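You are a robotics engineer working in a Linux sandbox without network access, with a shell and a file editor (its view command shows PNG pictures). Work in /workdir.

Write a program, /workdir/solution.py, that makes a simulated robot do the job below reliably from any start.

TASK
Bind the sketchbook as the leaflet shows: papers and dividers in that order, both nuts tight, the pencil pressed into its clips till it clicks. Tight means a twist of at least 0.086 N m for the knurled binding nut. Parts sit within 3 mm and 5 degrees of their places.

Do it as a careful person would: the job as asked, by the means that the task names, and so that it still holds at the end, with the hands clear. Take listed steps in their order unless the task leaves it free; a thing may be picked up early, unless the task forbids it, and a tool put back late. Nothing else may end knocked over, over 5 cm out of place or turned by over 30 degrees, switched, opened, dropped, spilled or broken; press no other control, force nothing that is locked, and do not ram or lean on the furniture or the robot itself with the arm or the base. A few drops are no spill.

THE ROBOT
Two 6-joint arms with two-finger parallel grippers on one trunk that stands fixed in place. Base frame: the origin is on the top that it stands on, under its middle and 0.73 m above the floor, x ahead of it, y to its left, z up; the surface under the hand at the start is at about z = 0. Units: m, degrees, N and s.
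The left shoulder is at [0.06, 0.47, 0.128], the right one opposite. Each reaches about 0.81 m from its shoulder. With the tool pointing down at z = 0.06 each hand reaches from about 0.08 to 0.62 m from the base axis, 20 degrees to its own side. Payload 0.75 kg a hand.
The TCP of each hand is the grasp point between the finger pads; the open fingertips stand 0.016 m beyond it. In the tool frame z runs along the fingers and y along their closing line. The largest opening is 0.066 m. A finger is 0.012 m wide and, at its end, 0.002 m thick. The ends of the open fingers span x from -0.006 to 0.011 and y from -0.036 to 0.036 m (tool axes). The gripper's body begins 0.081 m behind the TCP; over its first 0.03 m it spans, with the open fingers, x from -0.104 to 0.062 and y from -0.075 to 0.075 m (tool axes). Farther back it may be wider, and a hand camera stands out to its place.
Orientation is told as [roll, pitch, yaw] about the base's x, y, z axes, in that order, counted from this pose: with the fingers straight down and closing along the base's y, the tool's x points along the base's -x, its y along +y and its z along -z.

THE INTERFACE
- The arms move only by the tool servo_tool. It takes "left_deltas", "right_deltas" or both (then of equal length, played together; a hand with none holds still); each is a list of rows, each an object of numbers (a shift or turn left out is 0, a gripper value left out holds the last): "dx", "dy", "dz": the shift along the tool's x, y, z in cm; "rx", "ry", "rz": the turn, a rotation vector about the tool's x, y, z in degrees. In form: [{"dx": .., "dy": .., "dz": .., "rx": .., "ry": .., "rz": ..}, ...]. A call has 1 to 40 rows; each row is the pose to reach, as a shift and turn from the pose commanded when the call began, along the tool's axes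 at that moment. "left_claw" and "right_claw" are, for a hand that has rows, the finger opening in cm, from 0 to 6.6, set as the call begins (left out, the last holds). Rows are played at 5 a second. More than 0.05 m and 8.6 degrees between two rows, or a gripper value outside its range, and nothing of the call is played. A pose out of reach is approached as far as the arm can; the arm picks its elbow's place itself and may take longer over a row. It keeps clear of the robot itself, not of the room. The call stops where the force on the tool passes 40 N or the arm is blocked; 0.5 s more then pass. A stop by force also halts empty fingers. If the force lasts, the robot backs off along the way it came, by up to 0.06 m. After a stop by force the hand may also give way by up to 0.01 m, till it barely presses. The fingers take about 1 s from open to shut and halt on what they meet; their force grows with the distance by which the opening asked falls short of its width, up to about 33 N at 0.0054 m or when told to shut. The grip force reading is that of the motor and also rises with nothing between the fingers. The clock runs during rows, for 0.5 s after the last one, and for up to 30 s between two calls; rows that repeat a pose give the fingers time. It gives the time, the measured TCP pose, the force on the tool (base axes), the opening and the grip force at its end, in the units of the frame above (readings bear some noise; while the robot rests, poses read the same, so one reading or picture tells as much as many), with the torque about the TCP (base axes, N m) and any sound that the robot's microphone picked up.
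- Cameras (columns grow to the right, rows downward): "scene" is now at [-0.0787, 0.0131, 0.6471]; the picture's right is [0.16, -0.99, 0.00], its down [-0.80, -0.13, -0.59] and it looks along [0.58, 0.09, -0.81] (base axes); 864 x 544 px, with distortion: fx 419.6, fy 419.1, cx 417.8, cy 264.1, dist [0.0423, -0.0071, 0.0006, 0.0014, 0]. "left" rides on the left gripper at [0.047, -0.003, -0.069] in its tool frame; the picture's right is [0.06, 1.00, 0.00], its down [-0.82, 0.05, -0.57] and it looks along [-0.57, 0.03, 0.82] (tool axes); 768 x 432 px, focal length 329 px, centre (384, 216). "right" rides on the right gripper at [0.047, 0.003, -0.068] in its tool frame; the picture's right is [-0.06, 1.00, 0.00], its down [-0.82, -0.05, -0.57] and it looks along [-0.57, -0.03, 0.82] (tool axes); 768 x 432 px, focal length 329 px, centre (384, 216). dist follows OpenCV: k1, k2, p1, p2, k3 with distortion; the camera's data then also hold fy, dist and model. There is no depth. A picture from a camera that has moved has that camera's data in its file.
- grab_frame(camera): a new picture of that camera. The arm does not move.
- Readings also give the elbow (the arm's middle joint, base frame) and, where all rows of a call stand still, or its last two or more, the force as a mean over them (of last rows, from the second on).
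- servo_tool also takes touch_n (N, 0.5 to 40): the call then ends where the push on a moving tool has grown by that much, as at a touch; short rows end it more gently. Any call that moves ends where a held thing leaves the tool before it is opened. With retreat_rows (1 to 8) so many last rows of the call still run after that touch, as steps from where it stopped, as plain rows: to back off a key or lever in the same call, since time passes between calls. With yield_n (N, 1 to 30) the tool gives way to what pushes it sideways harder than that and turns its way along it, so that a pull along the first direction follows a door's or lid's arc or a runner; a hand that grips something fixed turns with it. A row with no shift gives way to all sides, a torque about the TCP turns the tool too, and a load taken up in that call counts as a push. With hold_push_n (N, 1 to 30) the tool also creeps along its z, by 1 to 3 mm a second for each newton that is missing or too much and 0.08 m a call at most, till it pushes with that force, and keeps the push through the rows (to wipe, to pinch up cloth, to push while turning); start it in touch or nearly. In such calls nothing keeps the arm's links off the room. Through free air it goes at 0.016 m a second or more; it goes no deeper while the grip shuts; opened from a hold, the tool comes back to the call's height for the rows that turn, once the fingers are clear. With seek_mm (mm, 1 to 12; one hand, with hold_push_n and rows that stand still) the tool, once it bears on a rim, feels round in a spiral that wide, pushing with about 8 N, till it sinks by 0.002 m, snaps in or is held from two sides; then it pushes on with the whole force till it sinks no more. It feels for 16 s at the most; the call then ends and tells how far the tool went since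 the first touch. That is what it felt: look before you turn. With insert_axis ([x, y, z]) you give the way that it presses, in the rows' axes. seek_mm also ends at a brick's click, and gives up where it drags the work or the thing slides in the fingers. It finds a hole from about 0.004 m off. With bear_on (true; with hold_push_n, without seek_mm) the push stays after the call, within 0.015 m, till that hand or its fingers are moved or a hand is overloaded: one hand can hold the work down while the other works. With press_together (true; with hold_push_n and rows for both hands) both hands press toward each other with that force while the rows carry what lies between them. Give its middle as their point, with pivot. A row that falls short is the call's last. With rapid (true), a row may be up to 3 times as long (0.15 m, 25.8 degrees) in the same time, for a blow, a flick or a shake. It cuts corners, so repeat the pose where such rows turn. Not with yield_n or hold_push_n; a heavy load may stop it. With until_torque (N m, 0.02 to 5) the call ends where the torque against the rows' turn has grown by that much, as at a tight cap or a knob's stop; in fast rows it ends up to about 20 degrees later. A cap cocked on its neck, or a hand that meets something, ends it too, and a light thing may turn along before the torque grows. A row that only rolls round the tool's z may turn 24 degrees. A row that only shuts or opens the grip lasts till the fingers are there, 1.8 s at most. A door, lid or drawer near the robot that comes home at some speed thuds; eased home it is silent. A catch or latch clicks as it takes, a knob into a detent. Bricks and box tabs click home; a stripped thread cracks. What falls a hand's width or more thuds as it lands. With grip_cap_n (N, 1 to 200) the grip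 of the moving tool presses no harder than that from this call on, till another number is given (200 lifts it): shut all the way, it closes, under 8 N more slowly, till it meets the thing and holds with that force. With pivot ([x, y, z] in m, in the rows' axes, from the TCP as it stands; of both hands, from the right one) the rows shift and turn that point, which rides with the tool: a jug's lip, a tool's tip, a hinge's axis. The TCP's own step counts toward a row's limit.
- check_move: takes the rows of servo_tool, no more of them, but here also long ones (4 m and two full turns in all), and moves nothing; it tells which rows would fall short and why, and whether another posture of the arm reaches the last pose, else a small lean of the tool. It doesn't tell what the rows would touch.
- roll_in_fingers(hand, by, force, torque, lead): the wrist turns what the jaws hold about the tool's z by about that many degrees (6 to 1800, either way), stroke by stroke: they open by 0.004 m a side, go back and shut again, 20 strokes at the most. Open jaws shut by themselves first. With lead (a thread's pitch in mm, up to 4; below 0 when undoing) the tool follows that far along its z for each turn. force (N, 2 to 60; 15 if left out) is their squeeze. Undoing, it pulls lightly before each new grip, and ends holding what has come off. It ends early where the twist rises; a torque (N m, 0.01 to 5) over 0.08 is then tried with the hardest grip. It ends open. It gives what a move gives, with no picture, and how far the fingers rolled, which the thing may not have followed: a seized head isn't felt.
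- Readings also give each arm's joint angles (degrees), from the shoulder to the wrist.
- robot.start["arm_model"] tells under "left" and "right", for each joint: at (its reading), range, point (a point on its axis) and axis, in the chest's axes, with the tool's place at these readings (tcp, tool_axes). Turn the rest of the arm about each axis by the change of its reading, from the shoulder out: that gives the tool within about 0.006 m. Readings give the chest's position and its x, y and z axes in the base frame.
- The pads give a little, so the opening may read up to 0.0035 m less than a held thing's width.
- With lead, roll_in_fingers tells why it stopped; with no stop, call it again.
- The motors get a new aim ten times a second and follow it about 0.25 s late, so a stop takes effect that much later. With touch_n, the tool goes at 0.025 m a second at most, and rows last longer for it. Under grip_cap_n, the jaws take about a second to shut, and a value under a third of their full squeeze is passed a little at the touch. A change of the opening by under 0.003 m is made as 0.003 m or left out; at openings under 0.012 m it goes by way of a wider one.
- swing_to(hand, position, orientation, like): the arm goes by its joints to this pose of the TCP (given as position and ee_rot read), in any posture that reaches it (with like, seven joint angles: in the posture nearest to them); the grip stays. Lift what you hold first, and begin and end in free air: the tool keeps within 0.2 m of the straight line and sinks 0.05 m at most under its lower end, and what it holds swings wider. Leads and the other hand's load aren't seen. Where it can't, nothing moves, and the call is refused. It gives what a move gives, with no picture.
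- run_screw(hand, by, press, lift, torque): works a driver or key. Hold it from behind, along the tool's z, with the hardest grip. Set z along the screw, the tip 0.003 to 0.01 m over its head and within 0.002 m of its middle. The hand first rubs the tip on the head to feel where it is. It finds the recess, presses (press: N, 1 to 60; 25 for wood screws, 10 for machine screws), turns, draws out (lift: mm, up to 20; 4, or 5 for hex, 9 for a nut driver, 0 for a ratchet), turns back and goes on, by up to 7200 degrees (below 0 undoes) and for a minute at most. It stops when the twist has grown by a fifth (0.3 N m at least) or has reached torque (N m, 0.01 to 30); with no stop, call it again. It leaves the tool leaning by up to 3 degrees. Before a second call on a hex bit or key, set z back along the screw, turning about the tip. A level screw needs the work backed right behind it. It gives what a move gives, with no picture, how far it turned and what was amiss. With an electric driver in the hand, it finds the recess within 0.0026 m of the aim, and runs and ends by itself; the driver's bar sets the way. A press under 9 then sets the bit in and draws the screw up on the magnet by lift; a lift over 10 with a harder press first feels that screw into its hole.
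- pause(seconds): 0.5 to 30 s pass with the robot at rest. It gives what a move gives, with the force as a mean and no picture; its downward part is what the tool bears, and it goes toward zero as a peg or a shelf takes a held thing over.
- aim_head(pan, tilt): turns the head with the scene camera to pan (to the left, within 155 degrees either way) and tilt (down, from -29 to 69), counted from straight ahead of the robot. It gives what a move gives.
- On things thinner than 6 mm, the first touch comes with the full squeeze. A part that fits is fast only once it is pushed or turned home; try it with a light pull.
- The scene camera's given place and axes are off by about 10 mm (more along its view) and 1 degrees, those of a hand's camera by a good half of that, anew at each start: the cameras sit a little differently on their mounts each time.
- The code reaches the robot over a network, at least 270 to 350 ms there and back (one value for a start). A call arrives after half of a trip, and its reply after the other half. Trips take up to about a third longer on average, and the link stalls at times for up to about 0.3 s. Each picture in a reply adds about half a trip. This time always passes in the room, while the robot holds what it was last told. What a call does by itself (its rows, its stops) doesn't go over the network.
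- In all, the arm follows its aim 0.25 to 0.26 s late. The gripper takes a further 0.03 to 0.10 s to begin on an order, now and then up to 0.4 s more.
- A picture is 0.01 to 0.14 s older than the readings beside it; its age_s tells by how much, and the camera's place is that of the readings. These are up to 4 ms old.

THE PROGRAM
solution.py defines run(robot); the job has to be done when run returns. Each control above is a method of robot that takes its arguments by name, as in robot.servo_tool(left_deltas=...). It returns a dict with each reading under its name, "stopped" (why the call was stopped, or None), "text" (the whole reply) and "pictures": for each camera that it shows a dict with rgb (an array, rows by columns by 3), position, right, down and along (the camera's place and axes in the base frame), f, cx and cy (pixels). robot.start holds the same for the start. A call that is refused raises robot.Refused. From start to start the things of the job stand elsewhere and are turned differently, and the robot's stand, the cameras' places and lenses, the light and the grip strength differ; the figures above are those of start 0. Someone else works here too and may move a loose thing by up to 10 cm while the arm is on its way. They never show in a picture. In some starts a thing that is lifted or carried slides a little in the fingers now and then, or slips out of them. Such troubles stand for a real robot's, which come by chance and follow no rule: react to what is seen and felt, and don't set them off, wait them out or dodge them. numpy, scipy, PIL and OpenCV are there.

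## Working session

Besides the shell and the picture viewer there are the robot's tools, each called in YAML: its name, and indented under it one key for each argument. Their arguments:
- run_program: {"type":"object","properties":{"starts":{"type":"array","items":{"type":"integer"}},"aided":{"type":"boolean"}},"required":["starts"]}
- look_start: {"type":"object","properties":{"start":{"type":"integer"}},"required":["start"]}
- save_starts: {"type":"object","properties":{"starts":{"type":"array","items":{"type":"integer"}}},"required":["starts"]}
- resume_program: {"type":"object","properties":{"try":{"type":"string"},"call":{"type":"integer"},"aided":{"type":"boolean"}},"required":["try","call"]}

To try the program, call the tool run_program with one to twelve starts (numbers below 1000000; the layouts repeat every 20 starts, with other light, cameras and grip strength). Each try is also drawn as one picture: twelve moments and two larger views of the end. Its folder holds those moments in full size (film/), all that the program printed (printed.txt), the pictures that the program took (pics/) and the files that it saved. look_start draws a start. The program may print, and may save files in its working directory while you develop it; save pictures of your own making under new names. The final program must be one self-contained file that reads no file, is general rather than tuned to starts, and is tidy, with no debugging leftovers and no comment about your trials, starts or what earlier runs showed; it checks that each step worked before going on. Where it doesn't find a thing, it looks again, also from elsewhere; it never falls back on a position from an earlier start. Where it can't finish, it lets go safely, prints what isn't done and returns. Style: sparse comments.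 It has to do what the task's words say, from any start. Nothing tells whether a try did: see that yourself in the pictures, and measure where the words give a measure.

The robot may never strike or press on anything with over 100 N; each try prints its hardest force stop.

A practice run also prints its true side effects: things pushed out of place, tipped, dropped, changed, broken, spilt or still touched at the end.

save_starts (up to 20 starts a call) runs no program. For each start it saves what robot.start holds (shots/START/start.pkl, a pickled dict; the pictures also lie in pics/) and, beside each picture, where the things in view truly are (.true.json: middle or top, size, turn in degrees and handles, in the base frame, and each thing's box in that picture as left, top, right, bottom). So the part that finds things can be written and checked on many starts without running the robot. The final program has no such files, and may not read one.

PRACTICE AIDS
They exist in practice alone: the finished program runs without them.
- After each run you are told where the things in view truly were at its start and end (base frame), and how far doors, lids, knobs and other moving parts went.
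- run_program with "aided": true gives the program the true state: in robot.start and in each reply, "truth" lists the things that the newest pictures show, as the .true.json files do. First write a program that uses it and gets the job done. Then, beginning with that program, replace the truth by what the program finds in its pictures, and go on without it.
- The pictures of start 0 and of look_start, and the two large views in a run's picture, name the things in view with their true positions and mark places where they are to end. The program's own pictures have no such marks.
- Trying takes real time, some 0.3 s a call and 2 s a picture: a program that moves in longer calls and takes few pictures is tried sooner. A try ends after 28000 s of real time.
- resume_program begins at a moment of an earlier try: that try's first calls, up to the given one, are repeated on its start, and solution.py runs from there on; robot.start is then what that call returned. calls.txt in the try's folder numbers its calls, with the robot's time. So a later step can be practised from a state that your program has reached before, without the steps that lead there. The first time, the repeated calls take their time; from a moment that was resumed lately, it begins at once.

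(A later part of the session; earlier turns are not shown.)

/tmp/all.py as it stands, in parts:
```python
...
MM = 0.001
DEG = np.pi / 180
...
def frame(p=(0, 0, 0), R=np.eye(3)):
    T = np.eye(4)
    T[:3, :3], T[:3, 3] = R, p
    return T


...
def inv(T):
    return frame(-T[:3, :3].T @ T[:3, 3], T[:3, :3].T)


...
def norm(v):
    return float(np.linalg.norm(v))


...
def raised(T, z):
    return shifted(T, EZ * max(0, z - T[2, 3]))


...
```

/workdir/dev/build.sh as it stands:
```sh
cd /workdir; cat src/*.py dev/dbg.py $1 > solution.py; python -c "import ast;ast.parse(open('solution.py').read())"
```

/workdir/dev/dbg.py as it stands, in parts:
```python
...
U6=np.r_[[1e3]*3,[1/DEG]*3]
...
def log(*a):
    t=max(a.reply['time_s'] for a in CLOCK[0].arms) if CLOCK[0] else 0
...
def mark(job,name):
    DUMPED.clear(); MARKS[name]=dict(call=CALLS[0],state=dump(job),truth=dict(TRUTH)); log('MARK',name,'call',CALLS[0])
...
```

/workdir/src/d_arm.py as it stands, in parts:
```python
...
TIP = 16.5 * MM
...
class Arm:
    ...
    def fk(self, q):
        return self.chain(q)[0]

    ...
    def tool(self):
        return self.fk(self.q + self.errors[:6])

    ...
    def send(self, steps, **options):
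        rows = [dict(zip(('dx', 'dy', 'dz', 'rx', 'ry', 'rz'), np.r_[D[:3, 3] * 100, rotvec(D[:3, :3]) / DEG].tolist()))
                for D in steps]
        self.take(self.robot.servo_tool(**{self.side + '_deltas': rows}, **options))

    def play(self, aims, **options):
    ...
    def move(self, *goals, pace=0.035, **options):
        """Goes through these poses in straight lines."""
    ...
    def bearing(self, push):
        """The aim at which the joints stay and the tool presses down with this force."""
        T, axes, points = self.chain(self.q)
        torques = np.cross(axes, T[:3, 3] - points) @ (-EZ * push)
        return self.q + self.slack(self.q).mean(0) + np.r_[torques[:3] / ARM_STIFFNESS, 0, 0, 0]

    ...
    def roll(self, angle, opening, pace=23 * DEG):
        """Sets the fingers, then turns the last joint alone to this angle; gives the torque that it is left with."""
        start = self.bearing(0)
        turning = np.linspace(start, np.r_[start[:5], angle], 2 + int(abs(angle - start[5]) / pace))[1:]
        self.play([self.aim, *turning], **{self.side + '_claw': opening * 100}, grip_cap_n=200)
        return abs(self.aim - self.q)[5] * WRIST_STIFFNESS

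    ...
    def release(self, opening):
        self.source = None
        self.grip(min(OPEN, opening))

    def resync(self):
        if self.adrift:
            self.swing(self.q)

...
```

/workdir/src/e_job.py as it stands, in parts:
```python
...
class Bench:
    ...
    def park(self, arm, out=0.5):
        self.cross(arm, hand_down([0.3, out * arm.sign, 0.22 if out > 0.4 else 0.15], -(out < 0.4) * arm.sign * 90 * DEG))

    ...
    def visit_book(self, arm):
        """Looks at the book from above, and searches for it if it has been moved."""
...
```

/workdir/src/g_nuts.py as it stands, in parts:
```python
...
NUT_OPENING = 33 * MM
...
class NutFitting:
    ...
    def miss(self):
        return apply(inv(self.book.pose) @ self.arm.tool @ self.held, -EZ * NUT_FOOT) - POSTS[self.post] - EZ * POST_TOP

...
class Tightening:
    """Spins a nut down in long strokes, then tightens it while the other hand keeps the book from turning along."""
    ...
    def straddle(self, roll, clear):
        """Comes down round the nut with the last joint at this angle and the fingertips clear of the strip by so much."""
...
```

```bash
cd /workdir && cat src/z_main.py src/h_pencil.py dev/dbg.py dev/x8.py dev/x6.py dev/res.py; ls runs; ls runs/037*
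```

```text
def steps(bench):
    leaves = [Leaf('white block', 'white', 8 * MM, 20), Leaf('red divider', 'red', 2 * MM, 8, tab=True),
              Leaf('brown block', 'brown', 8 * MM, 20), Leaf('yellow divider', 'yellow', 2 * MM, 8, tab=True),
              Leaf('black block', 'black', 8 * MM, 20), Leaf('front cover', 'blue', 4 * MM, 20),
              Leaf('spine strip', 'walnut', 4 * MM, 20, 16 * MM)]
    sides = list(enumerate(('left', 'right')))
    return ([('laying out the back cover', lambda again: bench.set_up())]
            + [(f'stacking the {leaf.name}', Stacking(bench, leaf)) for leaf in leaves]
            + [(f'fitting the {side} nut', NutFitting(bench, post)) for post, side in sides]
            + [(f'tightening the {side} nut', Tightening(bench, post)) for post, side in sides]
            + [('clipping the pencil in', Clipping(bench))])


def work(bench, todo):
    """Does the steps in order, each in up to five attempts; gives those that are left undone."""
    for k, (name, step) in enumerate(todo):
        for attempt in range(5):
            try:
                step(attempt > 0)
                mark(bench, name)  #D
                break
            except (Trouble, bench.robot.Refused) as trouble:
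                print(f'{name}: {trouble}')
                bench.let_go()
        else:
            return todo[k:]
    return []


def run(robot):
    bench = Bench(robot)
    bench.wake()
    undone = work(bench, steps(bench))
    for arm in bench.arms:
        with suppress(Trouble, robot.Refused):
            bench.park(arm)
    print('not done: ' + ', '.join(name for name, _ in undone) if undone else 'the sketchbook is bound')


class Clipping:
    """Lays the pencil on its clips, tip toward the tabs, and presses it in."""

    def __init__(self, bench):
        self.bench, self.book = bench, bench.book
        self.arm, self.held = bench.left, None

    def __call__(self, again):
        self.bench.visit_book(self.arm)
        lies = self.see_on_book() if self.held is not None else None
        for _ in range(4):
            if self.in_place(lies, 3 * MM if self.clicked() else 2 * MM):
                if self.clicked() or self.press():
                    return check(self.in_place(self.see_on_book(), 3 * MM), 'the pencil is not in its place')
            self.pick(self.find() if lies is None else self.book.pose @ lies)
            self.lay()
            lies = self.see_on_book()
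        raise Trouble('the pencil does not click into its clips')

    @staticmethod
    def in_place(lies, within):
        return lies is not None and np.abs(lies[:3, 3] - CLIPPED)[:2].max() < within and abs(yaw_of(lies)) < 3 * DEG

    def clicked(self):
        return self.held is not None and any(sound in self.arm.heard for sound in ('snap', 'click'))

    def look_across(self, thing):
        """A picture in which a long thing runs from side to side, so that both its ends show."""
        bench, arm = self.bench, self.arm
        ways = [hand_down([*thing[:2, 3], 0.11], yaw_of(thing) + k * 90 * DEG) @ frame(-EX * 0.012) for k in (1, -1)]
        ways = [T for T in ways if bench.fits(arm, T, bench.leaflet)]
        check(ways, 'the pencil is out of reach')
        bench.travel(arm, min(ways, key=lambda T: abs(arm.solve(T)[5])))
        return arm.look()

    def find(self):
        bench = self.bench
        bench.survey()
        score, pencil = find_pencil(bench.scene, np.array([0.3, 0, 0.025]), (0.24, 0.52), np.arange(-90, 90, 2) * DEG, 2 * MM)
        log('pencil', score, pencil[:3, 3] * 1e3, yaw_of(pencil) / DEG)  #D
        check(score > 0.3, 'the pencil is not in sight')
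        self.arm = bench.nearer(pencil[:3, 3])
        view, yaws = self.look_across(pencil), yaw_of(pencil) + np.arange(-8, 8.5) * DEG
        score, guess = max((find_pencil(view, np.r_[pencil[:2, 3], z * MM], (0.04, 0.04), yaws) for z in (4, 13, 22, 29, 42)),
                           key=lambda match: match[0])
        found = fit_pencil(view, guess, spread(8, 10, 0.5, 3))
        log('  pencil', score, found.share, guess[2, 3] * 1e3, found.pose[:3, 3] * 1e3, rotvec(found.pose[:3, :3]) / DEG)  #D
        keep('pencil', view, T=found.pose, shape='pencil_outline')  #D
        check(score > 0.3 and found.share > 0.4, 'the pencil is not where it was')
        return level(found.pose, max(found.pose[2, 3], PENCIL_RADIUS))

    def pick(self, pencil):
        arm = self.arm

        def grip_pose():
            below = min(4.5 * MM, pencil[2, 3] - 0.5 * MM)
            return hand_down(pencil[:3, 3] + EZ * (TIP - below), yaw_of(turned(pencil, arm.sign < 0)))
        self.bench.travel(arm, shifted(grip_pose(), EZ * 0.028))
        view = arm.look()
        found = fit_pencil(view, pencil, spread(3, 0.5, 0.5, 3))
        log('  along', found.share, gap(pencil, found.pose) * U6)  #D
        keep('pencil', view, T=found.pose, shape='pencil_outline')  #D
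        check(found.share > 0.5, 'the pencil is not where it was')
        pencil = level(found.pose, pencil[2, 3])
        arm.grip(20 * MM)
        arm.land(grip_pose(), short=0.5 * MM)
        log('  at', arm.miss(grip_pose()) * U6)  #D
        self.held = inv(arm.tool) @ pencil
        self.held[1, 3], arm.heard = 0, ''
        arm.seize(2 * PENCIL_RADIUS, 200, 'pencil')

    def over(self, z):
        return self.book.pose @ frame(CLIPPED + EZ * z) @ inv(self.held)

    def see_held(self):
        arm, view = self.arm, self.arm.look()
        found = fit_pencil(view, arm.tool @ self.held, spread(1, 1.5, 2, 2))
        log('  held', found.share, gap(self.held, inv(arm.tool) @ found.pose) * U6)  #D
        keep('pencil held', view, T=found.pose, shape='pencil_outline')  #D
        check(arm.opening > 4 * MM and found.share > 0.4, 'the pencil is not in the fingers')
        view.hide(apply(found.pose, PENCIL_BOX))
        return view

    def lay(self):
        arm, book = self.arm, self.book
        self.bench.travel(arm, self.over(55 * MM) @ frame(EX * 0.05), 0.09)
        self.bench.see_book(arm, view=self.see_held())
        arm.move(self.over(16 * MM), pace=0.015)
        view = self.see_held()
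        found = fit(view, book.shape, book.pose, spread(2, 1, 0.5, 1), (6, 3.5, 2.5))
        log('  close', found.share, gap(book.pose, found.pose) * U6)  #D
        keep('close', view, T=found.pose, n=8, nuts=dict(book.nuts))  #D
        book.pose = level(found.pose, 0)
        goal = self.over(2 * MM)
        arm.land(goal, self.held[:3, 3], 0.5 * MM, 1.5 * MM, 12 * MM)
        log('  laid', arm.miss(goal) * U6, truth('pencil', 'front'))  #D
        arm.release(18 * MM)
        arm.move(raised(arm.tool, 0.085), pace=0.012)
        arm.grip(OPEN)

    def see_on_book(self):
        """The pencil's pose in the book's frame if it lies about along its clips; else None."""
        view = self.look_across(self.book.pose)
        self.bench.see_book(self.arm, view=view)
        wish = self.book.pose @ frame(CLIPPED)
        score, guess = find_pencil(view, wish[:3, 3], (0.025, 0.025), yaw_of(wish) + np.arange(-10, 10.5) * DEG)
        found = fit_pencil(view, guess, spread(3, 0.5, 0.3, 2))
        pose = inv(self.book.pose) @ found.pose
        log('  on book', score, found.share, pose[:3, 3] * 1e3, rotvec(pose[:3, :3]) / DEG, truth('pencil', 'front'))  #D
        keep('on book', view, T=found.pose, shape='pencil_outline')  #D
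        return level(pose, pose[2, 3]) if score > 0.3 and found.share > 0.4 else None

    def press(self):
        """Presses ever harder with the ends of both fingers, which lie across the pencil; gives whether it clicked."""
        arm = self.arm
        tips, hand = np.array([3.5 * MM, 0, TIP]), frame([0, 0, 0], arm.tool[:3, :3])
        goal = shifted(hand, apply(self.book.pose, CLIPPED + EZ * PENCIL_RADIUS) - apply(hand, tips))
        arm.grip(16 * MM)
        arm.land(goal, tips, 1.5 * MM, 2 * MM)
        for push in (16, 24, 31):
            if not self.clicked():
                arm.press(push)
                log('  press', push, arm.miss(goal, tips) * U6, arm.reply[arm.side + '_force'], truth('pencil'))  #D
        arm.move(shifted(arm.tool, EZ * 0.03), pace=0.01)
        arm.grip(OPEN)
        return self.clicked()


import pickle,time
T0=time.time(); TIMES=[]; WALL=[75*60]
U6=np.r_[[1e3]*3,[1/DEG]*3]
np.set_printoptions(precision=2, suppress=True, linewidth=220)
SAVE=[]; LOG=[]; CLOCK=[None]
def keep(tag,view,**k):
    SAVE.append(dict(tag=tag,png=cv2.imencode('.jpg',view.rgb.astype(np.uint8),[cv2.IMWRITE_JPEG_QUALITY,95,cv2.IMWRITE_JPEG_SAMPLING_FACTOR,cv2.IMWRITE_JPEG_SAMPLING_FACTOR_444])[1],pose=view.pose,free=cv2.imencode('.png',view.free.astype(np.uint8))[1],f=view.focal,c=view.centre,dist=view.dist,**k))
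def fmt(x):
    if isinstance(x,(float,np.floating)): return '%.2f'%x
    if isinstance(x,(list,tuple)) and len(x) and isinstance(x[0],(float,np.floating)): x=np.array(x)
    if isinstance(x,np.ndarray): return '['+' '.join('%.2f'%v if abs(v)<10 else '%.1f'%v for v in x.ravel())+']'
    return str(x)
def log(*a):
    t=max(a.reply['time_s'] for a in CLOCK[0].arms) if CLOCK[0] else 0
    LOG.append('%4.0f %4.1fm #%d '%(t,(time.time()-T0)/60,len(SAVE))+' '.join(fmt(x) for x in a))
_run=run; _init=Bench.__init__; _print=print
def print(*a): log('PRINT',*a); _print(*a)
def init(self,robot): _init(self,robot); CLOCK[0]=self
Bench.__init__=init
TRACE=[]; _play=Arm.play
def play(self,aims,**k):
    a0,q0=self.aim.copy(),self.q.copy()
    try: return _play(self,aims,**k)
    finally: TRACE.append(dict(side=self.side,t=self.reply['time_s'],a0=a0,q0=q0,aims=np.array(aims),q=self.q.copy(),slack=self.slack(self.q),opt=list(k),tool=self.tool,F=self.reply[self.side+'_force']))
Arm.play=play
CALLS=[0]; TRUTH={}; MARKS={}; RESUME=None
class Proxy:
    def __init__(s,r): s._r=r
    def __getattr__(s,n):
        f=getattr(s._r,n)
        if n in('start','Refused') or not callable(f): return f
        def call(**k):
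            if time.time()-T0>WALL[0]: raise KeyboardInterrupt('wall')
            CALLS[0]+=1; t=time.time(); r=f(**k); TIMES.append('%d %s %.1f %.1f'%(CALLS[0],n,r['time_s'] if 'time_s' in r else -1,time.time()-t))
            for t in r.get('truth',None) or []: TRUTH[t['name']+(str(np.round(t['centre'],2)) if 'nut' in t['name'] else '')]=t
            if r.get('truth'): LAST.clear(); LAST.update({t['name']+str(i):t for i,t in enumerate(r['truth'])})
            return r
        return call
def dump(o):
    if isinstance(o,(Bench,Arm,Book,Leaf)):
        if id(o) in DUMPED: return {'@ref':id(o)}
        DUMPED.add(id(o)); return {'@':type(o).__name__,'@id':id(o),'d':{k:dump(v) for k,v in o.__dict__.items() if k!='robot'}}
    if isinstance(o,View): return {'@view':dict(png=cv2.imencode('.png',o.rgb.astype(np.uint8))[1].tobytes(),pose=o.pose,f=o.focal,c=o.centre,dist=o.dist)}
    if isinstance(o,list): return [dump(x) for x in o]
    if isinstance(o,dict): return {k:dump(v) for k,v in o.items() if k!='pictures'}
    return o
def load(o,robot,seen):
    if isinstance(o,dict) and '@view' in o:
        d=o['@view']; return View(dict(rgb=cv2.imdecode(np.frombuffer(d['png'],np.uint8),-1),f=d['f'][0],fy=d['f'][1],cx=d['c'][0]+.5,cy=d['c'][1]+.5,dist=d['dist']),d['pose'])
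    if isinstance(o,dict) and '@ref' in o: return seen[o['@ref']]
    if isinstance(o,dict) and '@' in o:
        x=seen[o['@id']]=object.__new__(globals()[o['@']]); x.robot=robot
        for k,v in o['d'].items(): x.__dict__[k]=load(v,robot,seen)
        return x
    if isinstance(o,list): return [load(x,robot,seen) for x in o]
    if isinstance(o,dict): return {k:load(v,robot,seen) for k,v in o.items()}
    return o
DUMPED=set()
def truth(*names): return [(k[:6],t['centre'],t['yaw']) for k,t in LAST.items() if any(n in k for n in names)]
LAST={}
def mark(job,name):
    DUMPED.clear(); MARKS[name]=dict(call=CALLS[0],state=dump(job),truth=dict(TRUTH)); log('MARK',name,'call',CALLS[0])
def run(robot):
    global T0; robot.start; T0=time.time()
    robot=Proxy(robot)
    try:
        if RESUME:
            import base64; m=pickle.loads(base64.b64decode(RESUME)); CALLS[0]=m['call']; TRUTH.update(m['truth'])
            job=CLOCK[0]=load(m['state'],robot,{})
            for a in job.arms: a.heard=''; a.take(robot.start)
            if 'bare' in job.book.__dict__: b=job.book.__dict__.pop('bare'); job.book.nuts={k:0.0528 for k in (0,1) if k not in b}
            resumed(job)
        else: _run(robot)
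    except BaseException:
        import traceback; LOG.append(traceback.format_exc()); raise
    finally:
        open('times.txt','w').write('\n'.join(TIMES)+'\n'); LOG.append('wall %s %s'%(time.ctime(T0),time.ctime()))
        pickle.dump(MARKS,open('marks.pkl','wb')); pickle.dump(TRACE,open('trace.pkl','wb')); pickle.dump(SAVE,open('views.pkl','wb')); open('log.txt','w').write('\n'.join(LOG)+'\n')
def resumed(bench):
    WALL[0]=32*60
    s=steps(bench); work(bench,[s[11],s[10],s[12]])
def steps(bench,_s=steps):
    s=_s(bench); return s[:1]+s[8:10]
def work(bench,todo):
    for k,(name,step) in enumerate(todo):
        for attempt in range(3):
            try: step(attempt>0); mark(bench,name); break
            except (Trouble,bench.robot.Refused) as t: print(f'{name}: {t}'); bench.let_go()
        else: return todo[k:]
    return []
import pickle,sys,glob,base64,os
run=glob.glob('/workdir/runs/'+sys.argv[1]+'*')[0]; m=pickle.load(open(run+'/marks.pkl','rb'))[sys.argv[2]]
os.system('sh /workdir/dev/build.sh '+sys.argv[3])
open('/workdir/solution.py','a').write('\nRESUME=%r\n'%base64.b64encode(pickle.dumps(m)))
print(os.path.basename(run),'call',m['call'])
002_start0
003_start0
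004_start0
005_start1
005_start2
005_start4
005_start9
006_start2
007_start2
008_start2
009_start2
010_start2
011_start2
012_start2
012_start7
013_start1
013_start10
013_start14
013_start18
013_start19
013_start5
013_start7
013_start8
014_start2
014_start3
015_start2
016_start2
017_start2
018_start2
019_start2
020_start2
021_start2
022_start2
023_start2
024_start2
025_start2
026_start2
027_start2
028_start1
028_start2
029_start1
030_start1
031_start1
032_start1
033_start1
034_start1
035_start1
036_start1
037_start1
calls.txt
film
film.png
log.txt
marks.pkl
pics
printed.txt
solution.py
times.txt
trace.pkl
views.pkl
```

```bash
cd /workdir && cat runs/037*/printed.txt | cut -c1-260
```

```text
tightening the right nut: the right arm was stopped: stopped in row 13 (right hand): the held thing left the tool; the commanded pose is now the measured one
tightening the left nut: the fingers did not pass round the book
Traceback (most recent call last):
  File "solution.py", line 1721, in work
    step(attempt > 0)
    ~~~~^^^^^^^^^^^^^
  File "solution.py", line 1495, in __call__
    self.hold_book()
    ~~~~~~~~~~~~~~^^
  File "solution.py", line 1547, in hold_book
    check(norm(holder.miss(goal)[:3]) < 8 * MM, 'the fingers did not pass round the book')
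    ~~~~~^^^^^^^^^^^^^^^^^^^^^^^^^^^^^^^^^^^^^^^^^^^^^^^^^^^^^^^^^^^^^^^^^^^^^^^^^^^^^^^^^
  File "solution.py", line 101, in check
    raise Trouble(otherwise)
<run_path>.Trouble: the fingers did not pass round the book

During handling of the above exception, another exception occurred:

Traceback (most recent call last):
  File "solution.py", line 1813, in run
    resumed(job)
    ~~~~~~~^^^^^
  File "solution.py", line 1822, in resumed
    s=steps(bench); work(bench,[s[11],s[10],s[12]])
                    ~~~~^^^^^^^^^^^^^^^^^^^^^^^^^^^
  File "solution.py", line 1726, in work
    bench.let_go()
    ~~~~~~~~~~~~^^
  File "solution.py", line 969, in let_go
    arm.grip(OPEN)
    ~~~~~~~~^^^^^^
  File "solution.py", line 832, in grip
    self.play([self.bearing(0)] * 5, **{self.side + '_claw': opening * 100}, grip_cap_n=force)
    ~~~~~~~~~^^^^^^^^^^^^^^^^^^^^^^^^^^^^^^^^^^^^^^^^^^^^^^^^^^^^^^^^^^^^^^^^^^^^^^^^^^^^^^^^^
  File "solution.py", line 1764, in play
    try: return _play(self,aims,**k)
                ~~~~~^^^^^^^^^^^^^^^
  File "solution.py", line 730, in play
    self.send([base @ self.fk(aim) for aim in path[i:i + 40]], **options)
    ~~~~~~~~~^^^^^^^^^^^^^^^^^^^^^^^^^^^^^^^^^^^^^^^^^^^^^^^^^^^^^^^^^^^^
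  File "solution.py", line 720, in send
    self.take(self.robot.servo_tool(**{self.side + '_deltas': rows}, **options))
              ~~~~~~~~~~~~~~~~~~~~~^^^^^^^^^^^^^^^^^^^^^^^^^^^^^^^^^^^^^^^^^^^^
  File "solution.py", line 1774, in call
    if time.time()-T0>WALL[0]: raise KeyboardInterrupt('wall')
                               ^^^^^^^^^^^^^^^^^^^^^^^^^^^^^^^
KeyboardInterrupt: wall
```

```bash
cd /workdir && cut -c1-300 runs/037*/log.txt | head -90; cat runs/037*/times.txt | awk '{printf "%s:%s:%s:%s  ", $1,substr($2,1,3),$3,$4}'
```

```text
 797  0.1m #1 book 0.74 0.83 [1.19 -2.95 1.07 -0.25 -0.75 -0.15] [0.52 0.25 0.02 -0.39 3.54 -3.38]
 806  0.2m #1   nut on 0.70 0.93 [186.8 -59.1 52.5]
 820  1.1m #2     spun 0.18 19.30 [183.3 -58.6 60.6] [('back c', [0.175, 0.004, 0.025], -91.0), ('knurle', [0.195, 0.059, 0.052], -126.0), ('knurle', [0.193, -0.051, 0.051], -134.0)]
 830  2.2m #2     spun 0.08 19.60 [182.1 -58.8 60.3] [('back c', [0.174, 0.004, 0.025], -91.0), ('knurle', [0.195, 0.058, 0.052], -126.0), ('knurle', [0.192, -0.051, 0.05], -116.0)]
 840  3.3m #2     spun 0.14 19.50 [179.8 -58.3 60.1] [('back c', [0.173, 0.004, 0.025], -93.0), ('knurle', [0.194, 0.059, 0.052], -127.0), ('knurle', [0.189, -0.051, 0.049], -96.0)]
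 849  4.3m #2     spun 0.17 19.60 [177.8 -58.0 60.3] [('back c', [0.172, 0.005, 0.025], -93.0), ('knurle', [0.194, 0.059, 0.052], -128.0), ('knurle', [0.187, -0.051, 0.049], -77.0)]
 859  5.5m #2     spun 0.12 19.30 [175.8 -57.7 60.6] [('back c', [0.17, 0.005, 0.025], -94.0), ('knurle', [0.193, 0.059, 0.052], -129.0), ('knurle', [0.185, -0.051, 0.048], -60.0)]
 868  6.6m #2     spun 0.15 19.30 [173.4 -57.8 60.9] [('back c', [0.169, 0.005, 0.025], -95.0), ('knurle', [0.193, 0.058, 0.052], -130.0), ('knurle', [0.183, -0.051, 0.047], -43.0)]
 874  6.8m #2 MARK run1 call 393
 885  6.9m #3 book 0.74 0.80 [-9.14 4.15 0.94 -0.34 0.89 -5.43] [0.21 -0.35 -0.25 1.34 0.75 -0.73]
 900  7.1m #3   holder [-0.03 -0.23 -0.71 -0.12 -0.14 -0.02]
 911  7.2m #3   nut on 0.71 0.77 [174.5 -58.0 48.8]
 927  8.7m #4     spun 0.21 19.50 [174.1 -59.4 59.6] [('back c', [0.169, 0.006, 0.025], -95.0), ('knurle', [0.193, 0.059, 0.051], -129.0), ('knurle', [0.184, -0.051, 0.046], -150.0)]
 930  9.7m #4   nut on 0.71 0.88 [174.6 -58.5 48.1]
 934 11.1m #5     spun 0.29 19.50 [173.4 -59.1 59.7] [('back c', [0.168, 0.005, 0.026], -95.0), ('knurle', [0.192, 0.058, 0.052], -130.0), ('knurle', [0.183, -0.052, 0.047], 145.0)]
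 937 12.0m #5   nut on 0.68 0.93 [174.3 -59.4 47.9]
 943 13.5m #6     spun 0.19 19.50 [173.3 -59.9 59.2] [('back c', [0.168, 0.004, 0.026], -95.0), ('knurle', [0.192, 0.057, 0.053], -130.0), ('knurle', [0.183, -0.052, 0.047], 137.0)]
 946 14.4m #6   nut on 0.67 0.93 [173.7 -59.8 48.8]
 950 15.6m #7     spun 0.13 19.50 [172.5 -59.9 59.4] [('back c', [0.168, 0.004, 0.026], -95.0), ('knurle', [0.192, 0.057, 0.053], -130.0), ('knurle', [0.182, -0.053, 0.047], 134.0)]
 953 16.5m #7   nut on 0.67 0.92 [173.2 -59.8 48.2]
 958 17.8m #8 STOP stopped in row 13 (right hand): the held thing left the tool; the commanded pose is now the measured one
 958 17.8m #8 PRINT tightening the right nut: the right arm was stopped: stopped in row 13 (right hand): the held thing left the tool; the commanded pose is now the measured one
 971 18.1m #8 MARK run1 call 431
 994 18.3m #9 book 0.73 0.78 [-1.81 -6.67 0.42 -0.01 -0.02 -0.25] [0.21 -0.35 -0.25 1.34 0.75 -0.73]
1008 18.5m #9   holder [1.14 1.71 0.56 0.08 -0.08 0.18]
1020 18.6m #9   nut on 0.72 0.88 [171.3 -65.7 48.7]
1034 20.1m #10     spun 0.24 19.50 [172.0 -66.2 58.8] [('back c', [0.166, -0.002, 0.025], -95.0), ('knurle', [0.19, 0.051, 0.052], -129.0), ('knurle', [0.181, -0.059, 0.046], 51.0)]
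1037 21.1m #10   nut on 0.68 0.88 [170.1 -67.5 48.0]
1044 21.4m #11 MARK tightening the right nut call 455
1062 21.6m #12 book 0.72 0.82 [-1.21 -1.12 0.06 0.06 -0.59 0.84] [0.21 -0.35 -0.25 1.34 0.75 -0.73]
1071 21.7m #12   nut on 0.58 1.00 [181.5 43.9 52.4]
1087 22.3m #13     spun 0.12 19.30 [180.7 43.5 61.2] [('back c', [0.14, 0.015, 0.025], -124.0), ('knurle', [0.187, 0.05, 0.051], -110.0), ('knurle', [0.125, -0.041, 0.047], 21.0)]
1096 23.0m #13     spun 0.11 19.50 [180.3 43.4 62.2] [('back c', [0.138, 0.017, 0.025], -128.0), ('knurle', [0.187, 0.049, 0.05], -90.0), ('knurle', [0.12, -0.038, 0.047], 18.0)]
1106 23.6m #13     spun 0.03 19.50 [179.6 42.3 62.5] [('back c', [0.136, 0.019, 0.025], -130.0), ('knurle', [0.186, 0.049, 0.05], -70.0), ('knurle', [0.116, -0.035, 0.047], 16.0)]
1116 24.4m #13     spun 0.09 19.60 [179.3 42.0 63.5] [('back c', [0.131, 0.031, 0.025], -143.0), ('knurle', [0.186, 0.049, 0.049], -51.0), ('knurle', [0.098, -0.017, 0.047], 2.0)]
1125 25.3m #13     spun 0.06 19.50 [179.3 41.5 64.4] [('back c', [0.131, 0.031, 0.025], -144.0), ('knurle', [0.186, 0.048, 0.048], -32.0), ('knurle', [0.097, -0.016, 0.047], 3.0)]
1135 27.9m #13     spun 0.11 19.30 [179.4 40.8 65.4] [('back c', [0.131, 0.031, 0.026], -144.0), ('knurle', [0.187, 0.047, 0.048], -13.0), ('knurle', [0.097, -0.017, 0.047], 13.0)]
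1140 29.0m #13 MARK run0 call 482
1152 30.6m #14 book 0.22 0.26 [-19.5 24.0 0.32 0.23 0.56 -18.1] [0.52 0.25 0.02 -0.39 3.54 -3.38]
1162 30.7m #14 leaflet 528.00
1162 30.7m #15 spot front cover 0.71 [117.5 32.5 36.0] -144.00
1173 30.8m #16 book 0.71 0.80 [2.84 1.40 0.35 1.03 -0.82 -0.98] [0.52 0.25 0.02 -0.39 3.54 -3.38]
1191 31.0m #16   holder [-19.8 -62.7 -25.4 -30.5 -35.5 129.1]
1191 31.0m #16 PRINT tightening the left nut: the fingers did not pass round the book
Traceback (most recent call last):
  File "solution.py", line 1721, in work
    step(attempt > 0)
    ~~~~^^^^^^^^^^^^^
  File "solution.py", line 1495, in __call__
    self.hold_book()
    ~~~~~~~~~~~~~~^^
  File "solution.py", line 1547, in hold_book
    check(norm(holder.miss(goal)[:3]) < 8 * MM, 'the fingers did not pass round the book')
    ~~~~~^^^^^^^^^^^^^^^^^^^^^^^^^^^^^^^^^^^^^^^^^^^^^^^^^^^^^^^^^^^^^^^^^^^^^^^^^^^^^^^^^
  File "solution.py", line 101, in check
    raise Trouble(otherwise)
<run_path>.Trouble: the fingers did not pass round the book

During handling of the above exception, another exception occurred:

Traceback (most recent call last):
  File "solution.py", line 1813, in run
    resumed(job)
    ~~~~~~~^^^^^
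  File "solution.py", line 1822, in resumed
    s=steps(bench); work(bench,[s[11],s[10],s[12]])
                    ~~~~^^^^^^^^^^^^^^^^^^^^^^^^^^^
  File "solution.py", line 1726, in work
    bench.let_go()
    ~~~~~~~~~~~~^^
  File "solution.py", line 969, in let_go
    arm.grip(OPEN)
    ~~~~~~~~^^^^^^
  File "solution.py", line 832, in grip
    self.play([self.bearing(0)] * 5, **{self.side + '_claw': opening * 100}, grip_cap_n=force)
    ~~~~~~~~~^^^^^^^^^^^^^^^^^^^^^^^^^^^^^^^^^^^^^^^^^^^^^^^^^^^^^^^^^^^^^^^^^^^^^^^^^^^^^^^^^
  File "solution.py", line 1764, in play
    try: return _play(self,aims,**k)
                ~~~~~^^^^^^^^^^^^^^^
  File "solution.py", line 730, in play
    self.send([base @ self.fk(aim) for aim in path[i:i + 40]], **options)
    ~~~~~~~~~^^^^^^^^^^^^^^^^^^^^^^^^^^^^^^^^^^^^^^^^^^^^^^^^^^^^^^^^^^^^
  File "solution.py", line 720, in send
    self.take(self.robot.servo_tool(**{self.side + '_deltas': rows}, **options))
              ~~~~~~~~~~~~~~~~~~~~~^^^^^^^^^^^^^^^^^^^^^^^^^^^^^^^^^^^^^^^^^^^^
  File "solution.py", line 1774, in call
    if time.time()-T0>WALL[0]: raise KeyboardInterrupt('wall')
                               ^^^^^^^^^^^^^^^^^^^^^^^^^^^^^^^
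KeyboardInterrupt: wall

369:ser:789.8:3.3  370:ser:795.1:3.3  371:ser:797.0:1.1  372:gra:-1.0:0.9  373:ser:802.3:2.7  374:ser:804.2:1.0  375:ser:806.0:1.0  376:gra:-1.0:0.7  377:ser:809.1:1.6  378:ser:810.4:0.8  379:ser:812.7:1.5  380:ser:815.5:1.9  381:ser:820.4:44.0  382:ser:825.5:11.3  383:ser:830.5:55.9  384:ser:835.1:11.4  385:ser:839.7:52.7  386:ser:844.4:11.8  387:ser:849.1:51.2  388:ser:854.0:15.0  389:ser:858.6:54.2  390:ser:863.3:14.0  391:ser:868.0:53.6  392:ser:871.2:8.2  393:ser:873.6:1.5  394:ser:877.7:2.8  395:ser:883.1:3.9  396:ser:885.1:1.3  397:gra:-1.0:0.8  398:ser:894.7:6.9  399:ser:896.2:1.1  400:ser:899.5:2.2  401:ser:906.8:4.8  402:ser:909.0:1.7  403:ser:911.0:1.2  404:gra:-1.0:0.8  405:ser:914.1:1.6  406:ser:915.4:0.8  407:ser:916.7:0.7  408:ser:919.0:1.3  409:ser:921.1:1.3  410:ser:922.9:19.0  411:ser:926.9:63.0  412:ser:929.8:55.9  413:gra:-1.0:7.8  414:ser:934.3:81.5  415:ser:937.0:46.1  416:gra:-1.0:6.9  417:ser:939.3:28.9  418:ser:943.0:60.4  419:ser:945.8:46.8  420:gra:-1.0:7.8  421:ser:950.1:71.4  422:ser:953.0:50.7  423:gra:-1.0:7.1  424:ser:957.8:74.2  425:ser:959.7:10.3  426:ser:961.5:1.2  427:ser:964.2:1.9  428:ser:966.1:1.3  429:ser:968.4:1.5  430:ser:970.3:1.1  431:swi:971.4:0.6  432:ser:980.5:5.1  433:ser:981.8:1.0  434:ser:990.6:5.6  435:ser:991.9:0.8  436:ser:993.7:1.2  437:gra:-1.0:0.7  438:ser:1003.2:5.5  439:ser:1004.9:1.2  440:ser:1008.1:2.0  441:ser:1015.4:4.6  442:ser:1017.6:1.3  443:ser:1019.5:1.1  444:gra:-1.0:0.9  445:ser:1022.6:1.6  446:ser:1023.9:0.9  447:ser:1026.1:1.4  448:ser:1028.2:1.4  449:ser:1030.1:18.7  450:ser:1034.0:66.3  451:ser:1036.9:52.9  452:gra:-1.0:5.6  453:ser:1039.4:13.8  454:ser:1041.9:1.8  455:ser:1044.2:1.9  456:ser:1050.0:4.2  457:ser:1058.8:6.6  458:ser:1059.9:0.9  459:ser:1061.8:1.5  460:gra:-1.0:0.9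  461:ser:1067.1:3.8  462:ser:1069.0:1.2  463:ser:1070.9:1.5  464:gra:-1.0:0.8  465:ser:1074.1:1.7  466:ser:1075.4:0.9  467:ser:1076.6:0.8  468:ser:1078.9:1.4  469:ser:1082.3:2.3  470:ser:1087.1:28.6  471:ser:1091.9:7.2  472:ser:1096.5:30.8  473:ser:1101.3:9.1  474:ser:1106.1:29.6  475:ser:1110.8:8.0  476:ser:1115.7:37.6  477:ser:1120.4:8.5  478:ser:1125.4:47.6  479:ser:1130.1:75.8  480:ser:1134.8:80.8  481:ser:1138.0:35.2  482:ser:1140.3:29.1  483:ser:1144.4:55.8  484:ser:1149.7:35.5  485:ser:1151.6:1.7  486:gra:-1.0:0.9  487:ser:1157.0:3.4  488:ser:1162.3:3.3  489:aim:1163.7:0.8  490:gra:-1.0:1.0  491:ser:1171.0:4.3  492:ser:1172.9:1.1  493:gra:-1.0:0.9  494:ser:1176.9:2.6  495:ser:1178.4:0.8  496:ser:1187.4:5.5  497:ser:1191.0:2.4  498:ser:1192.9:1.1  499:ser:1198.2:53.8  500:ser:1199.5:16.8  
```

View /workdir/runs/037_start1/film.png

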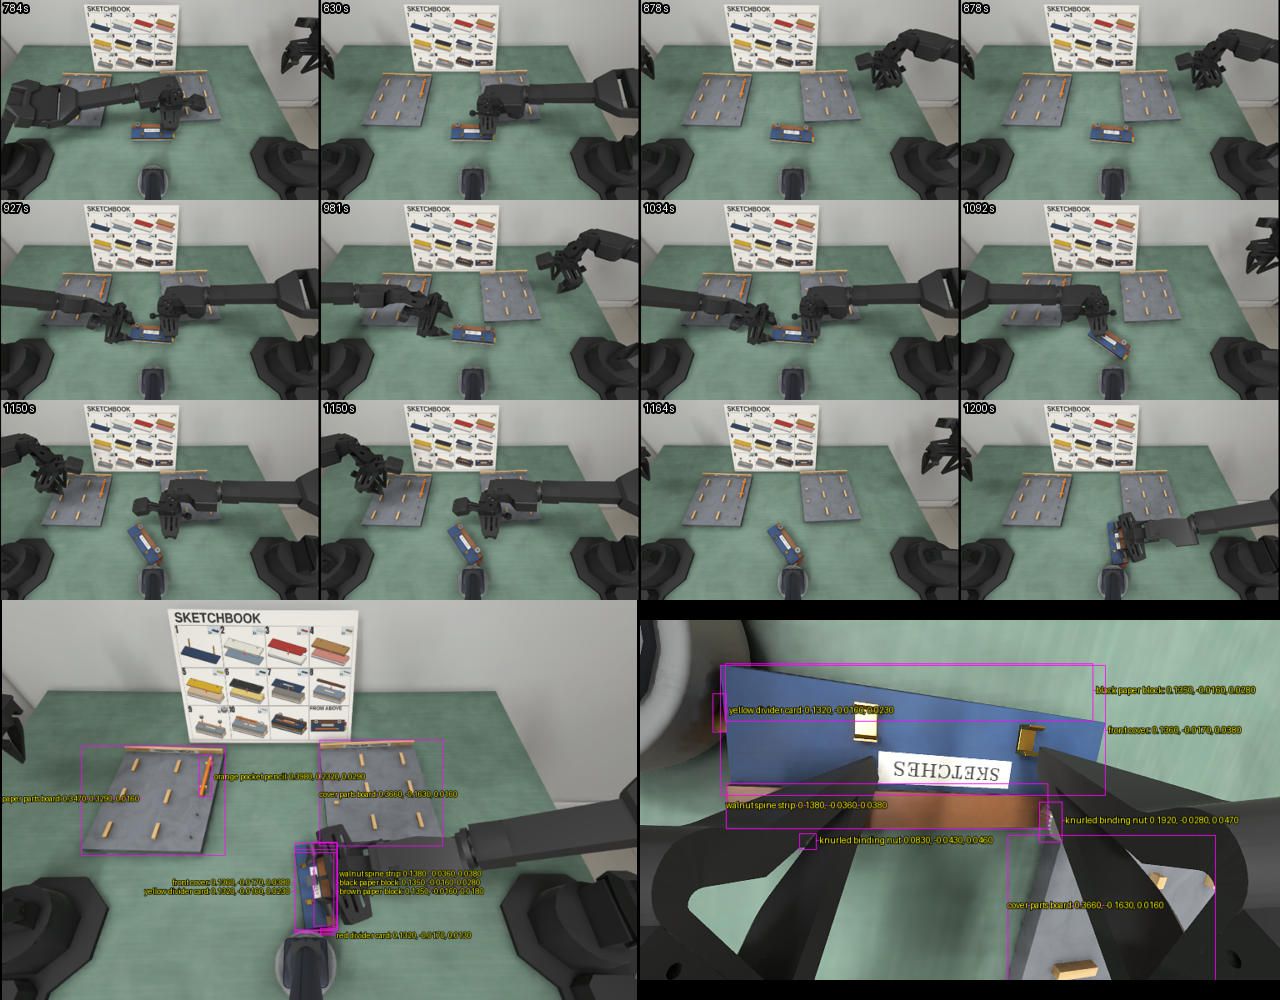

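```bash
cd /workdir && for r in runs/03[0-6]*; do echo "== $r"; grep -n "until_torque\|hold_push_n\|rapid" $r/solution.py | cut -c1-170; grep -i "spun\|STOP\|PRINT\|twist\|rolled" $r/log.txt | cut -c1-230 | head -24; done
```

```text
== runs/030_start1
1794:        arm.send([np.eye(4)]*3,hold_push_n=push,seek_mm=mm)
 577 #2 seek 0 0 4 8 [0.04 0.33 -0.97] [3.24 1.40 -8.98] [-0.70 4.70 -1.10] 8.30 stopped in row 3 (left hand): it sank and bears again, or is held from two sides; the commanded pose is now the measured one | ["left joints allow a 
== runs/031_start1
1795:            arm.send([np.eye(4)]*3,hold_push_n=push,seek_mm=mm)
 574 #2 seek 1.30 5.50 3 8 [0.74 6.08 -1.42] [-6.00 5.03 -10.0] [-0.60 5.20 -1.80] 7.50 stopped in row 3 (left hand): it sank and bears again, or is held from two sides; the commanded pose is now the measured one | [-0.00 0.01 -0.
== runs/032_start1
805:        self.send([np.eye(4)] * 3, hold_push_n=5, seek_mm=4)
 575 #2   down True [-0.08 0.20 -6.84] stopped in row 3 (left hand): it sank and bears again, or is held from two sides; the commanded pose is now the measured one
 775 #19   down True [-0.14 0.12 -5.63] stopped in row 3 (left hand): it sank and bears again, or is held from two sides; the commanded pose is now the measured one
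 841 #22     twist 0.09 19.30 [0.30 0.48 -0.92] None
 850 #22     twist 0.12 19.30 [0.20 0.47 -1.01] None
 861 #23     twist 0.12 19.30 [0.63 0.44 0.20] None
 870 #23     twist 0.08 19.30 [0.53 0.43 -0.49] None
 879 #23     twist 0.07 19.30 [0.13 0.33 -0.88] None
 889 #24     twist 0.05 19.30 [-0.65 0.82 -1.49] None
 900 #24     twist 0.10 19.30 [-0.48 0.72 0.23] None
 909 #24     twist 0.10 19.60 [-0.78 1.21 -0.06] None
 919 #25     twist 0.13 19.50 [-0.25 0.96 -0.76] None
 930 #25     twist 0.00 19.30 [-0.48 -0.03 0.87] None
 939 #25     twist 0.04 19.50 [-0.08 0.26 0.36] None
 949 #26     twist 0.10 19.50 [-0.29 0.96 -0.43] None
 958 #26     twist 0.09 19.60 [-0.89 1.37 -0.94] None
 969 #26     twist 0.05 19.50 [-0.43 0.57 0.69] None
 980 #27     twist 0.08 19.30 [-0.49 0.67 0.31] None
 990 #27     twist 0.05 19.50 [-0.48 0.97 -0.19] None
1000 #27     twist 0.07 19.60 [-1.02 0.47 0.33] None
1010 #28     twist 0.11 19.60 [-0.99 1.30 -0.58] None
1020 #28     twist 0.11 19.50 [-1.13 0.91 0.84] None
1031 #28     twist 0.16 19.50 [-1.52 1.30 0.04] None
1041 #29 STOP stopped in row 10 (left hand): the held thing left the tool; the commanded pose is now the measured one
1041 #29 PRINT tightening the left nut: the left arm was stopped: stopped in row 10 (left hand): the held thing left the tool; the commanded pose is now the measured one
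== runs/033_start1
814:        self.send([np.eye(4)] * 3, hold_push_n=5, seek_mm=4)
== runs/034_start1
814:        self.send([np.eye(4)] * 3, hold_push_n=5, seek_mm=4)
 814  0.9m #2     spun 342.00 19.30 -0.59 [188.6 53.9 61.7] [('back c', [0.176, 0.004, 0.025], -91.0), ('walnut', [0.196, 0.003, 0.038], 90.0), ('knurle', [0.196, 0.059, 0.051], -107.0), ('knurle', [0.195, -0.051, 0.051], -152.0)]
 824  1.8m #2     spun 342.00 19.60 -0.73 [188.1 55.2 62.4] [('back c', [0.175, 0.005, 0.026], -91.0), ('walnut', [0.195, 0.004, 0.039], 89.0), ('knurle', [0.196, 0.059, 0.05], -88.0), ('knurle', [0.194, -0.05, 0.051], -152.0)]
 834  2.7m #2     spun 342.00 19.50 -0.96 [188.4 55.7 62.6] [('back c', [0.175, 0.006, 0.025], -91.0), ('walnut', [0.195, 0.005, 0.038], 89.0), ('knurle', [0.196, 0.06, 0.049], -66.0), ('knurle', [0.194, -0.05, 0.051], -153.0)]
 843  3.5m #2     spun 342.00 19.80 -0.64 [188.1 56.4 63.1] [('back c', [0.175, 0.007, 0.026], -92.0), ('walnut', [0.194, 0.005, 0.039], 89.0), ('knurle', [0.196, 0.061, 0.049], -44.0), ('knurle', [0.193, -0.049, 0.051], -153.0)]
 853  4.4m #2     spun 342.00 19.50 -0.91 [188.1 56.6 63.5] [('back c', [0.174, 0.007, 0.025], -92.0), ('walnut', [0.194, 0.006, 0.038], 88.0), ('knurle', [0.196, 0.062, 0.048], -22.0), ('knurle', [0.192, -0.048, 0.051], -153.0)]
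 859  5.1m #2     spun 126.00 19.30 -0.02 [187.6 57.2 64.1] [('back c', [0.174, 0.008, 0.025], -91.0), ('walnut', [0.193, 0.007, 0.038], 89.0), ('knurle', [0.195, 0.063, 0.047], -149.0), ('knurle', [0.192, -0.047, 0.051], -153.0)]
 976 20.6m #4   tried the twist at the wrist rose to the torque asked for 309.00 3 60.30 -117.42 [188.2 58.8 60.2] [('back c', [0.174, 0.009, 0.026], -91.0), ('walnut', [0.193, 0.009, 0.039], 89.0), ('knurle', [0.194, 0.065, 0.047
== runs/035_start1
814:        self.send([np.eye(4)] * 3, hold_push_n=5, seek_mm=4)
== runs/036_start1
816:        self.send([np.eye(4)] * 3, hold_push_n=5, seek_mm=4)
 814  1.1m #2     spun 342.00 0.06 19.30 [188.9 52.4 60.7] [('back c', [0.176, 0.004, 0.025], -90.0), ('knurle', [0.196, 0.059, 0.051], -107.0), ('knurle', [0.195, -0.051, 0.051], -152.0)]
 823  2.1m #2     spun 342.00 0.10 19.60 [187.5 52.6 61.3] [('back c', [0.175, 0.004, 0.025], -90.0), ('knurle', [0.194, 0.059, 0.05], -88.0), ('knurle', [0.194, -0.051, 0.051], -152.0)]
 832  3.0m #2     spun 342.00 0.20 19.50 [187.5 52.9 61.6] [('back c', [0.174, 0.004, 0.025], -91.0), ('knurle', [0.194, 0.059, 0.049], -67.0), ('knurle', [0.193, -0.051, 0.051], -152.0)]
 842  4.0m #2     spun 342.00 0.19 19.60 [186.7 53.3 61.6] [('back c', [0.174, 0.005, 0.025], -90.0), ('knurle', [0.194, 0.059, 0.049], -48.0), ('knurle', [0.193, -0.051, 0.051], -152.0)]
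 851  4.9m #2     spun 342.00 0.17 19.50 [185.9 54.0 61.9] [('back c', [0.173, 0.005, 0.025], -90.0), ('knurle', [0.193, 0.06, 0.048], -29.0), ('knurle', [0.192, -0.05, 0.051], -152.0)]
 859  5.8m #2     spun 234.00 0.16 19.60 [185.0 54.4 62.0] [('back c', [0.173, 0.005, 0.025], -90.0), ('knurle', [0.193, 0.06, 0.047], 95.0), ('knurle', [0.192, -0.05, 0.051], -152.0)]
 926  8.7m #4     spun 342.00 0.08 4.20 [182.4 51.0 60.0] [('back c', [0.167, 0.014, 0.027], -87.0), ('knurle', [0.183, 0.07, 0.047], 178.0), ('knurle', [0.189, -0.039, 0.055], -148.0)]
 926  8.7m #4 PRINT tightening the left nut: the fingers missed the nut
1010 15.3m #6     spun 110.00 0.21 19.60 [177.7 66.0 58.5] [('back c', [0.169, 0.014, 0.026], -86.0), ('knurle', [0.184, 0.071, 0.046], 95.0), ('knurle', [0.193, -0.039, 0.052], -147.0)]
1014 16.5m #7 PRINT tightening the left nut: the left arm cannot reach [0.18 0.17 0.1 ]
1098 22.7m #9     spun 110.00 0.27 19.50 [179.7 66.4 59.4] [('back c', [0.17, 0.015, 0.025], -87.0), ('knurle', [0.187, 0.07, 0.046], 81.0), ('knurle', [0.193, -0.039, 0.051], -149.0)]
1102 23.5m #10 PRINT tightening the left nut: the left arm cannot reach [0.18 0.17 0.1 ]
1188 27.4m #12     spun 110.00 0.16 19.50 [184.1 66.2 59.5] [('back c', [0.175, 0.015, 0.026], -87.0), ('knurle', [0.192, 0.071, 0.046], 71.0), ('knurle', [0.197, -0.039, 0.052], -149.0)]
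1192 28.5m #13 PRINT tightening the left nut: the left arm cannot reach [0.18 0.17 0.1 ]
```

```bash
cd /workdir && cat > dev/x9.py <<'EOF'
def screw(arm,end,pace,push,**opt):
    pressed=arm.bearing(push); q0=arm.q.copy()
    turning=np.linspace(pressed,np.r_[pressed[:5],end],2+int(abs(end-pressed[5])/pace))
    ease=[] if 'until_torque' in opt else [np.r_[arm.bearing(0)[:5],end]]
    try: arm.play([arm.aim,*turning,*ease],**{arm.side+'_claw':0},grip_cap_n=200,**opt)
    except Trouble as t: pass
    r=arm.reply
    log('    screw',push,opt,'turned',(arm.q[5]-q0[5])/DEG,'twist',(arm.aim-arm.q)[5]*10,'open',arm.opening*1e3,arm.tool[:3,3]*1e3,r[arm.side+'_force'],r[arm.side+'_torque'],truth('knurl','back'))
def fast(arm,end,opening,push):
    pressed=arm.bearing(push); q0=arm.q.copy()
    turning=list(np.linspace(pressed,np.r_[pressed[:5],end],2+int(abs(end-pressed[5])/(70*DEG))))
    path=[arm.aim,*turning,np.r_[arm.bearing(0)[:5],end]]
    base=inv(arm.fk(arm.aim))
    arm.send([base@arm.fk(a) for a in path],**{arm.side+'_claw':opening*100},grip_cap_n=200,rapid=True); arm.aim=path[-1]
    r=arm.reply
    log('    fast',push,r['stopped'],'turned',(arm.q[5]-q0[5])/DEG,'twist',(arm.aim-arm.q)[5]*10,'open',arm.opening*1e3,arm.tool[:3,3]*1e3,truth('knurl','back'))
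    if r['stopped']: arm.aim,arm.adrift=arm.q,True
def resumed(bench):
    WALL[0]=28*60
    for post in (0,1):
        t=Tightening(bench,post); arm=t.arm; book=bench.book
        end=arm.clockwise*(arm.limits[5,1]-4*DEG)
        bench.visit_book(arm); bench.park(t.holder)
        t.straddle(arm.q[5],4*MM)
        xy=arm.tool[:2,3].copy()
        def back(angle):
            arm.roll(angle,NUT_OPENING)
            log('    back',arm.tool[:3,3]*1e3)
            goal=frame([*xy,book.height+3.5*MM+TIP],arm.tool[:3,:3])
            if norm(arm.miss(goal)[:3])>2*MM:
                arm.move(goal,pace=0.005); log('    centred',arm.miss(goal)*U6)
        quick=post==1
        for k in range(6):
            back(-end)
            if quick and k in (1,2):
                try: fast(arm,end,0,13); continue
                except bench.robot.Refused as e: log('refused',e); quick=False
            screw(arm,end,23*DEG,13)
        back(-end)
        screw(arm,end,12*DEG,20,until_torque=0.11)
        for tq in (0.11,0.16):
            back(0)
            screw(arm,arm.clockwise*100*DEG,8*DEG,20,until_torque=tq)
        arm.release(NUT_OPENING)
        arm.move(raised(arm.tool,0.1),pace=0.015); arm.resync()
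        book.nuts[post]=0.047
        mark(bench,'tight%d'%post)
EOF
python dev/res.py 032 'fitting the right nut' dev/x9.py
```

```text
032_start1 call 368
```

resume_program:
  try: "032_start1"
  call: 368
  aided: true

```text
start 1: the program crashed; ended at 977 s after 66 calls; force stops 0; side effects: none; picture: runs/038_start1/film.png
truly, at the start (base frame, m): back cover middle [0.324, 0.071, 0.025], turned -86.0 degrees; white paper block middle [0.342, 0.359, 0.03], turned -92.0 degrees; red divider card middle [0.361, -0.192, 0.027], turned -87.0 degrees; brown paper block middle [0.429, 0.355, 0.03], turned -92.0 degrees; yellow divider card middle [0.274, -0.196, 0.027], turned -87.0 degrees; black paper block middle [0.255, 0.362, 0.03], turned -92.0 degrees; front cover middle [0.448, -0.189, 0.033], turned -87.0 degrees; walnut spine strip middle [0.356, -0.068, 0.028], turned 3.0 degrees; knurled binding nut middle [0.238, 0.238, 0.025], turned -92.0 degrees; knurled binding nut middle [0.426, 0.196, 0.009], turned 52.0 degrees; orange pocket pencil middle [0.398, 0.232, 0.029], turned -2.0 degrees; cover parts board middle [0.366, -0.163, 0.016], turned -87.0 degrees; paper parts board middle [0.347, 0.329, 0.016], turned -92.0 degrees; leaflet middle [0.619, 0.09, 0.133], turned -90.0 degrees
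truly, at the end (base frame, m): back cover middle [0.137, 0.025, 0.025], turned -161.0 degrees; white paper block middle [0.137, 0.024, 0.008], turned -161.0 degrees; red divider card middle [0.133, 0.023, 0.013], turned -161.0 degrees; brown paper block middle [0.137, 0.025, 0.018], turned -161.0 degrees; yellow divider card middle [0.133, 0.024, 0.023], turned -161.0 degrees; black paper block middle [0.137, 0.025, 0.028], turned -161.0 degrees; front cover middle [0.137, 0.024, 0.038], turned -161.0 degrees; walnut spine strip middle [0.144, 0.006, 0.038], turned 19.0 degrees; knurled binding nut middle [0.195, 0.025, 0.046], turned 113.0 degrees; knurled binding nut middle [0.091, -0.012, 0.051], turned 18.0 degrees; orange pocket pencil middle [0.398, 0.232, 0.029], turned -2.0 degrees; paper parts board middle [0.347, 0.329, 0.016], turned -92.0 degrees; cover parts board middle [0.366, -0.163, 0.016], turned -87.0 degrees
Traceback (most recent call last):
  File "solution.py", line 1813, in run
    resumed(job)
    ~~~~~~~^^^^^
  File "solution.py", line 1853, in resumed
    back(-end)
    ~~~~^^^^^^
  File "solution.py", line 1846, in back
    arm.roll(angle,NUT_OPENING)
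    ~~~~~~~~^^^^^^^^^^^^^^^^^^^
  File "solution.py", line 824, in roll
    self.play([self.aim, *turning], **{self.side + '_claw': opening * 100}, grip_cap_n=200)
    ~~~~~~~~~^^^^^^^^^^^^^^^^^^^^^^^^^^^^^^^^^^^^^^^^^^^^^^^^^^^^^^^^^^^^^^^^^^^^^^^^^^^^^^
  File "solution.py", line 1764, in play
    try: return _play(self,aims,**k)
                ~~~~~^^^^^^^^^^^^^^^
  File "solution.py", line 735, in play
    raise Trouble(f'the {self.side} arm was stopped: {self.reply["stopped"]}')
<run_path>.Trouble: the right arm was stopped: stopped in row 12 (right hand): the arm was blocked (hand on something outside); the commanded pose is now the measured one
```

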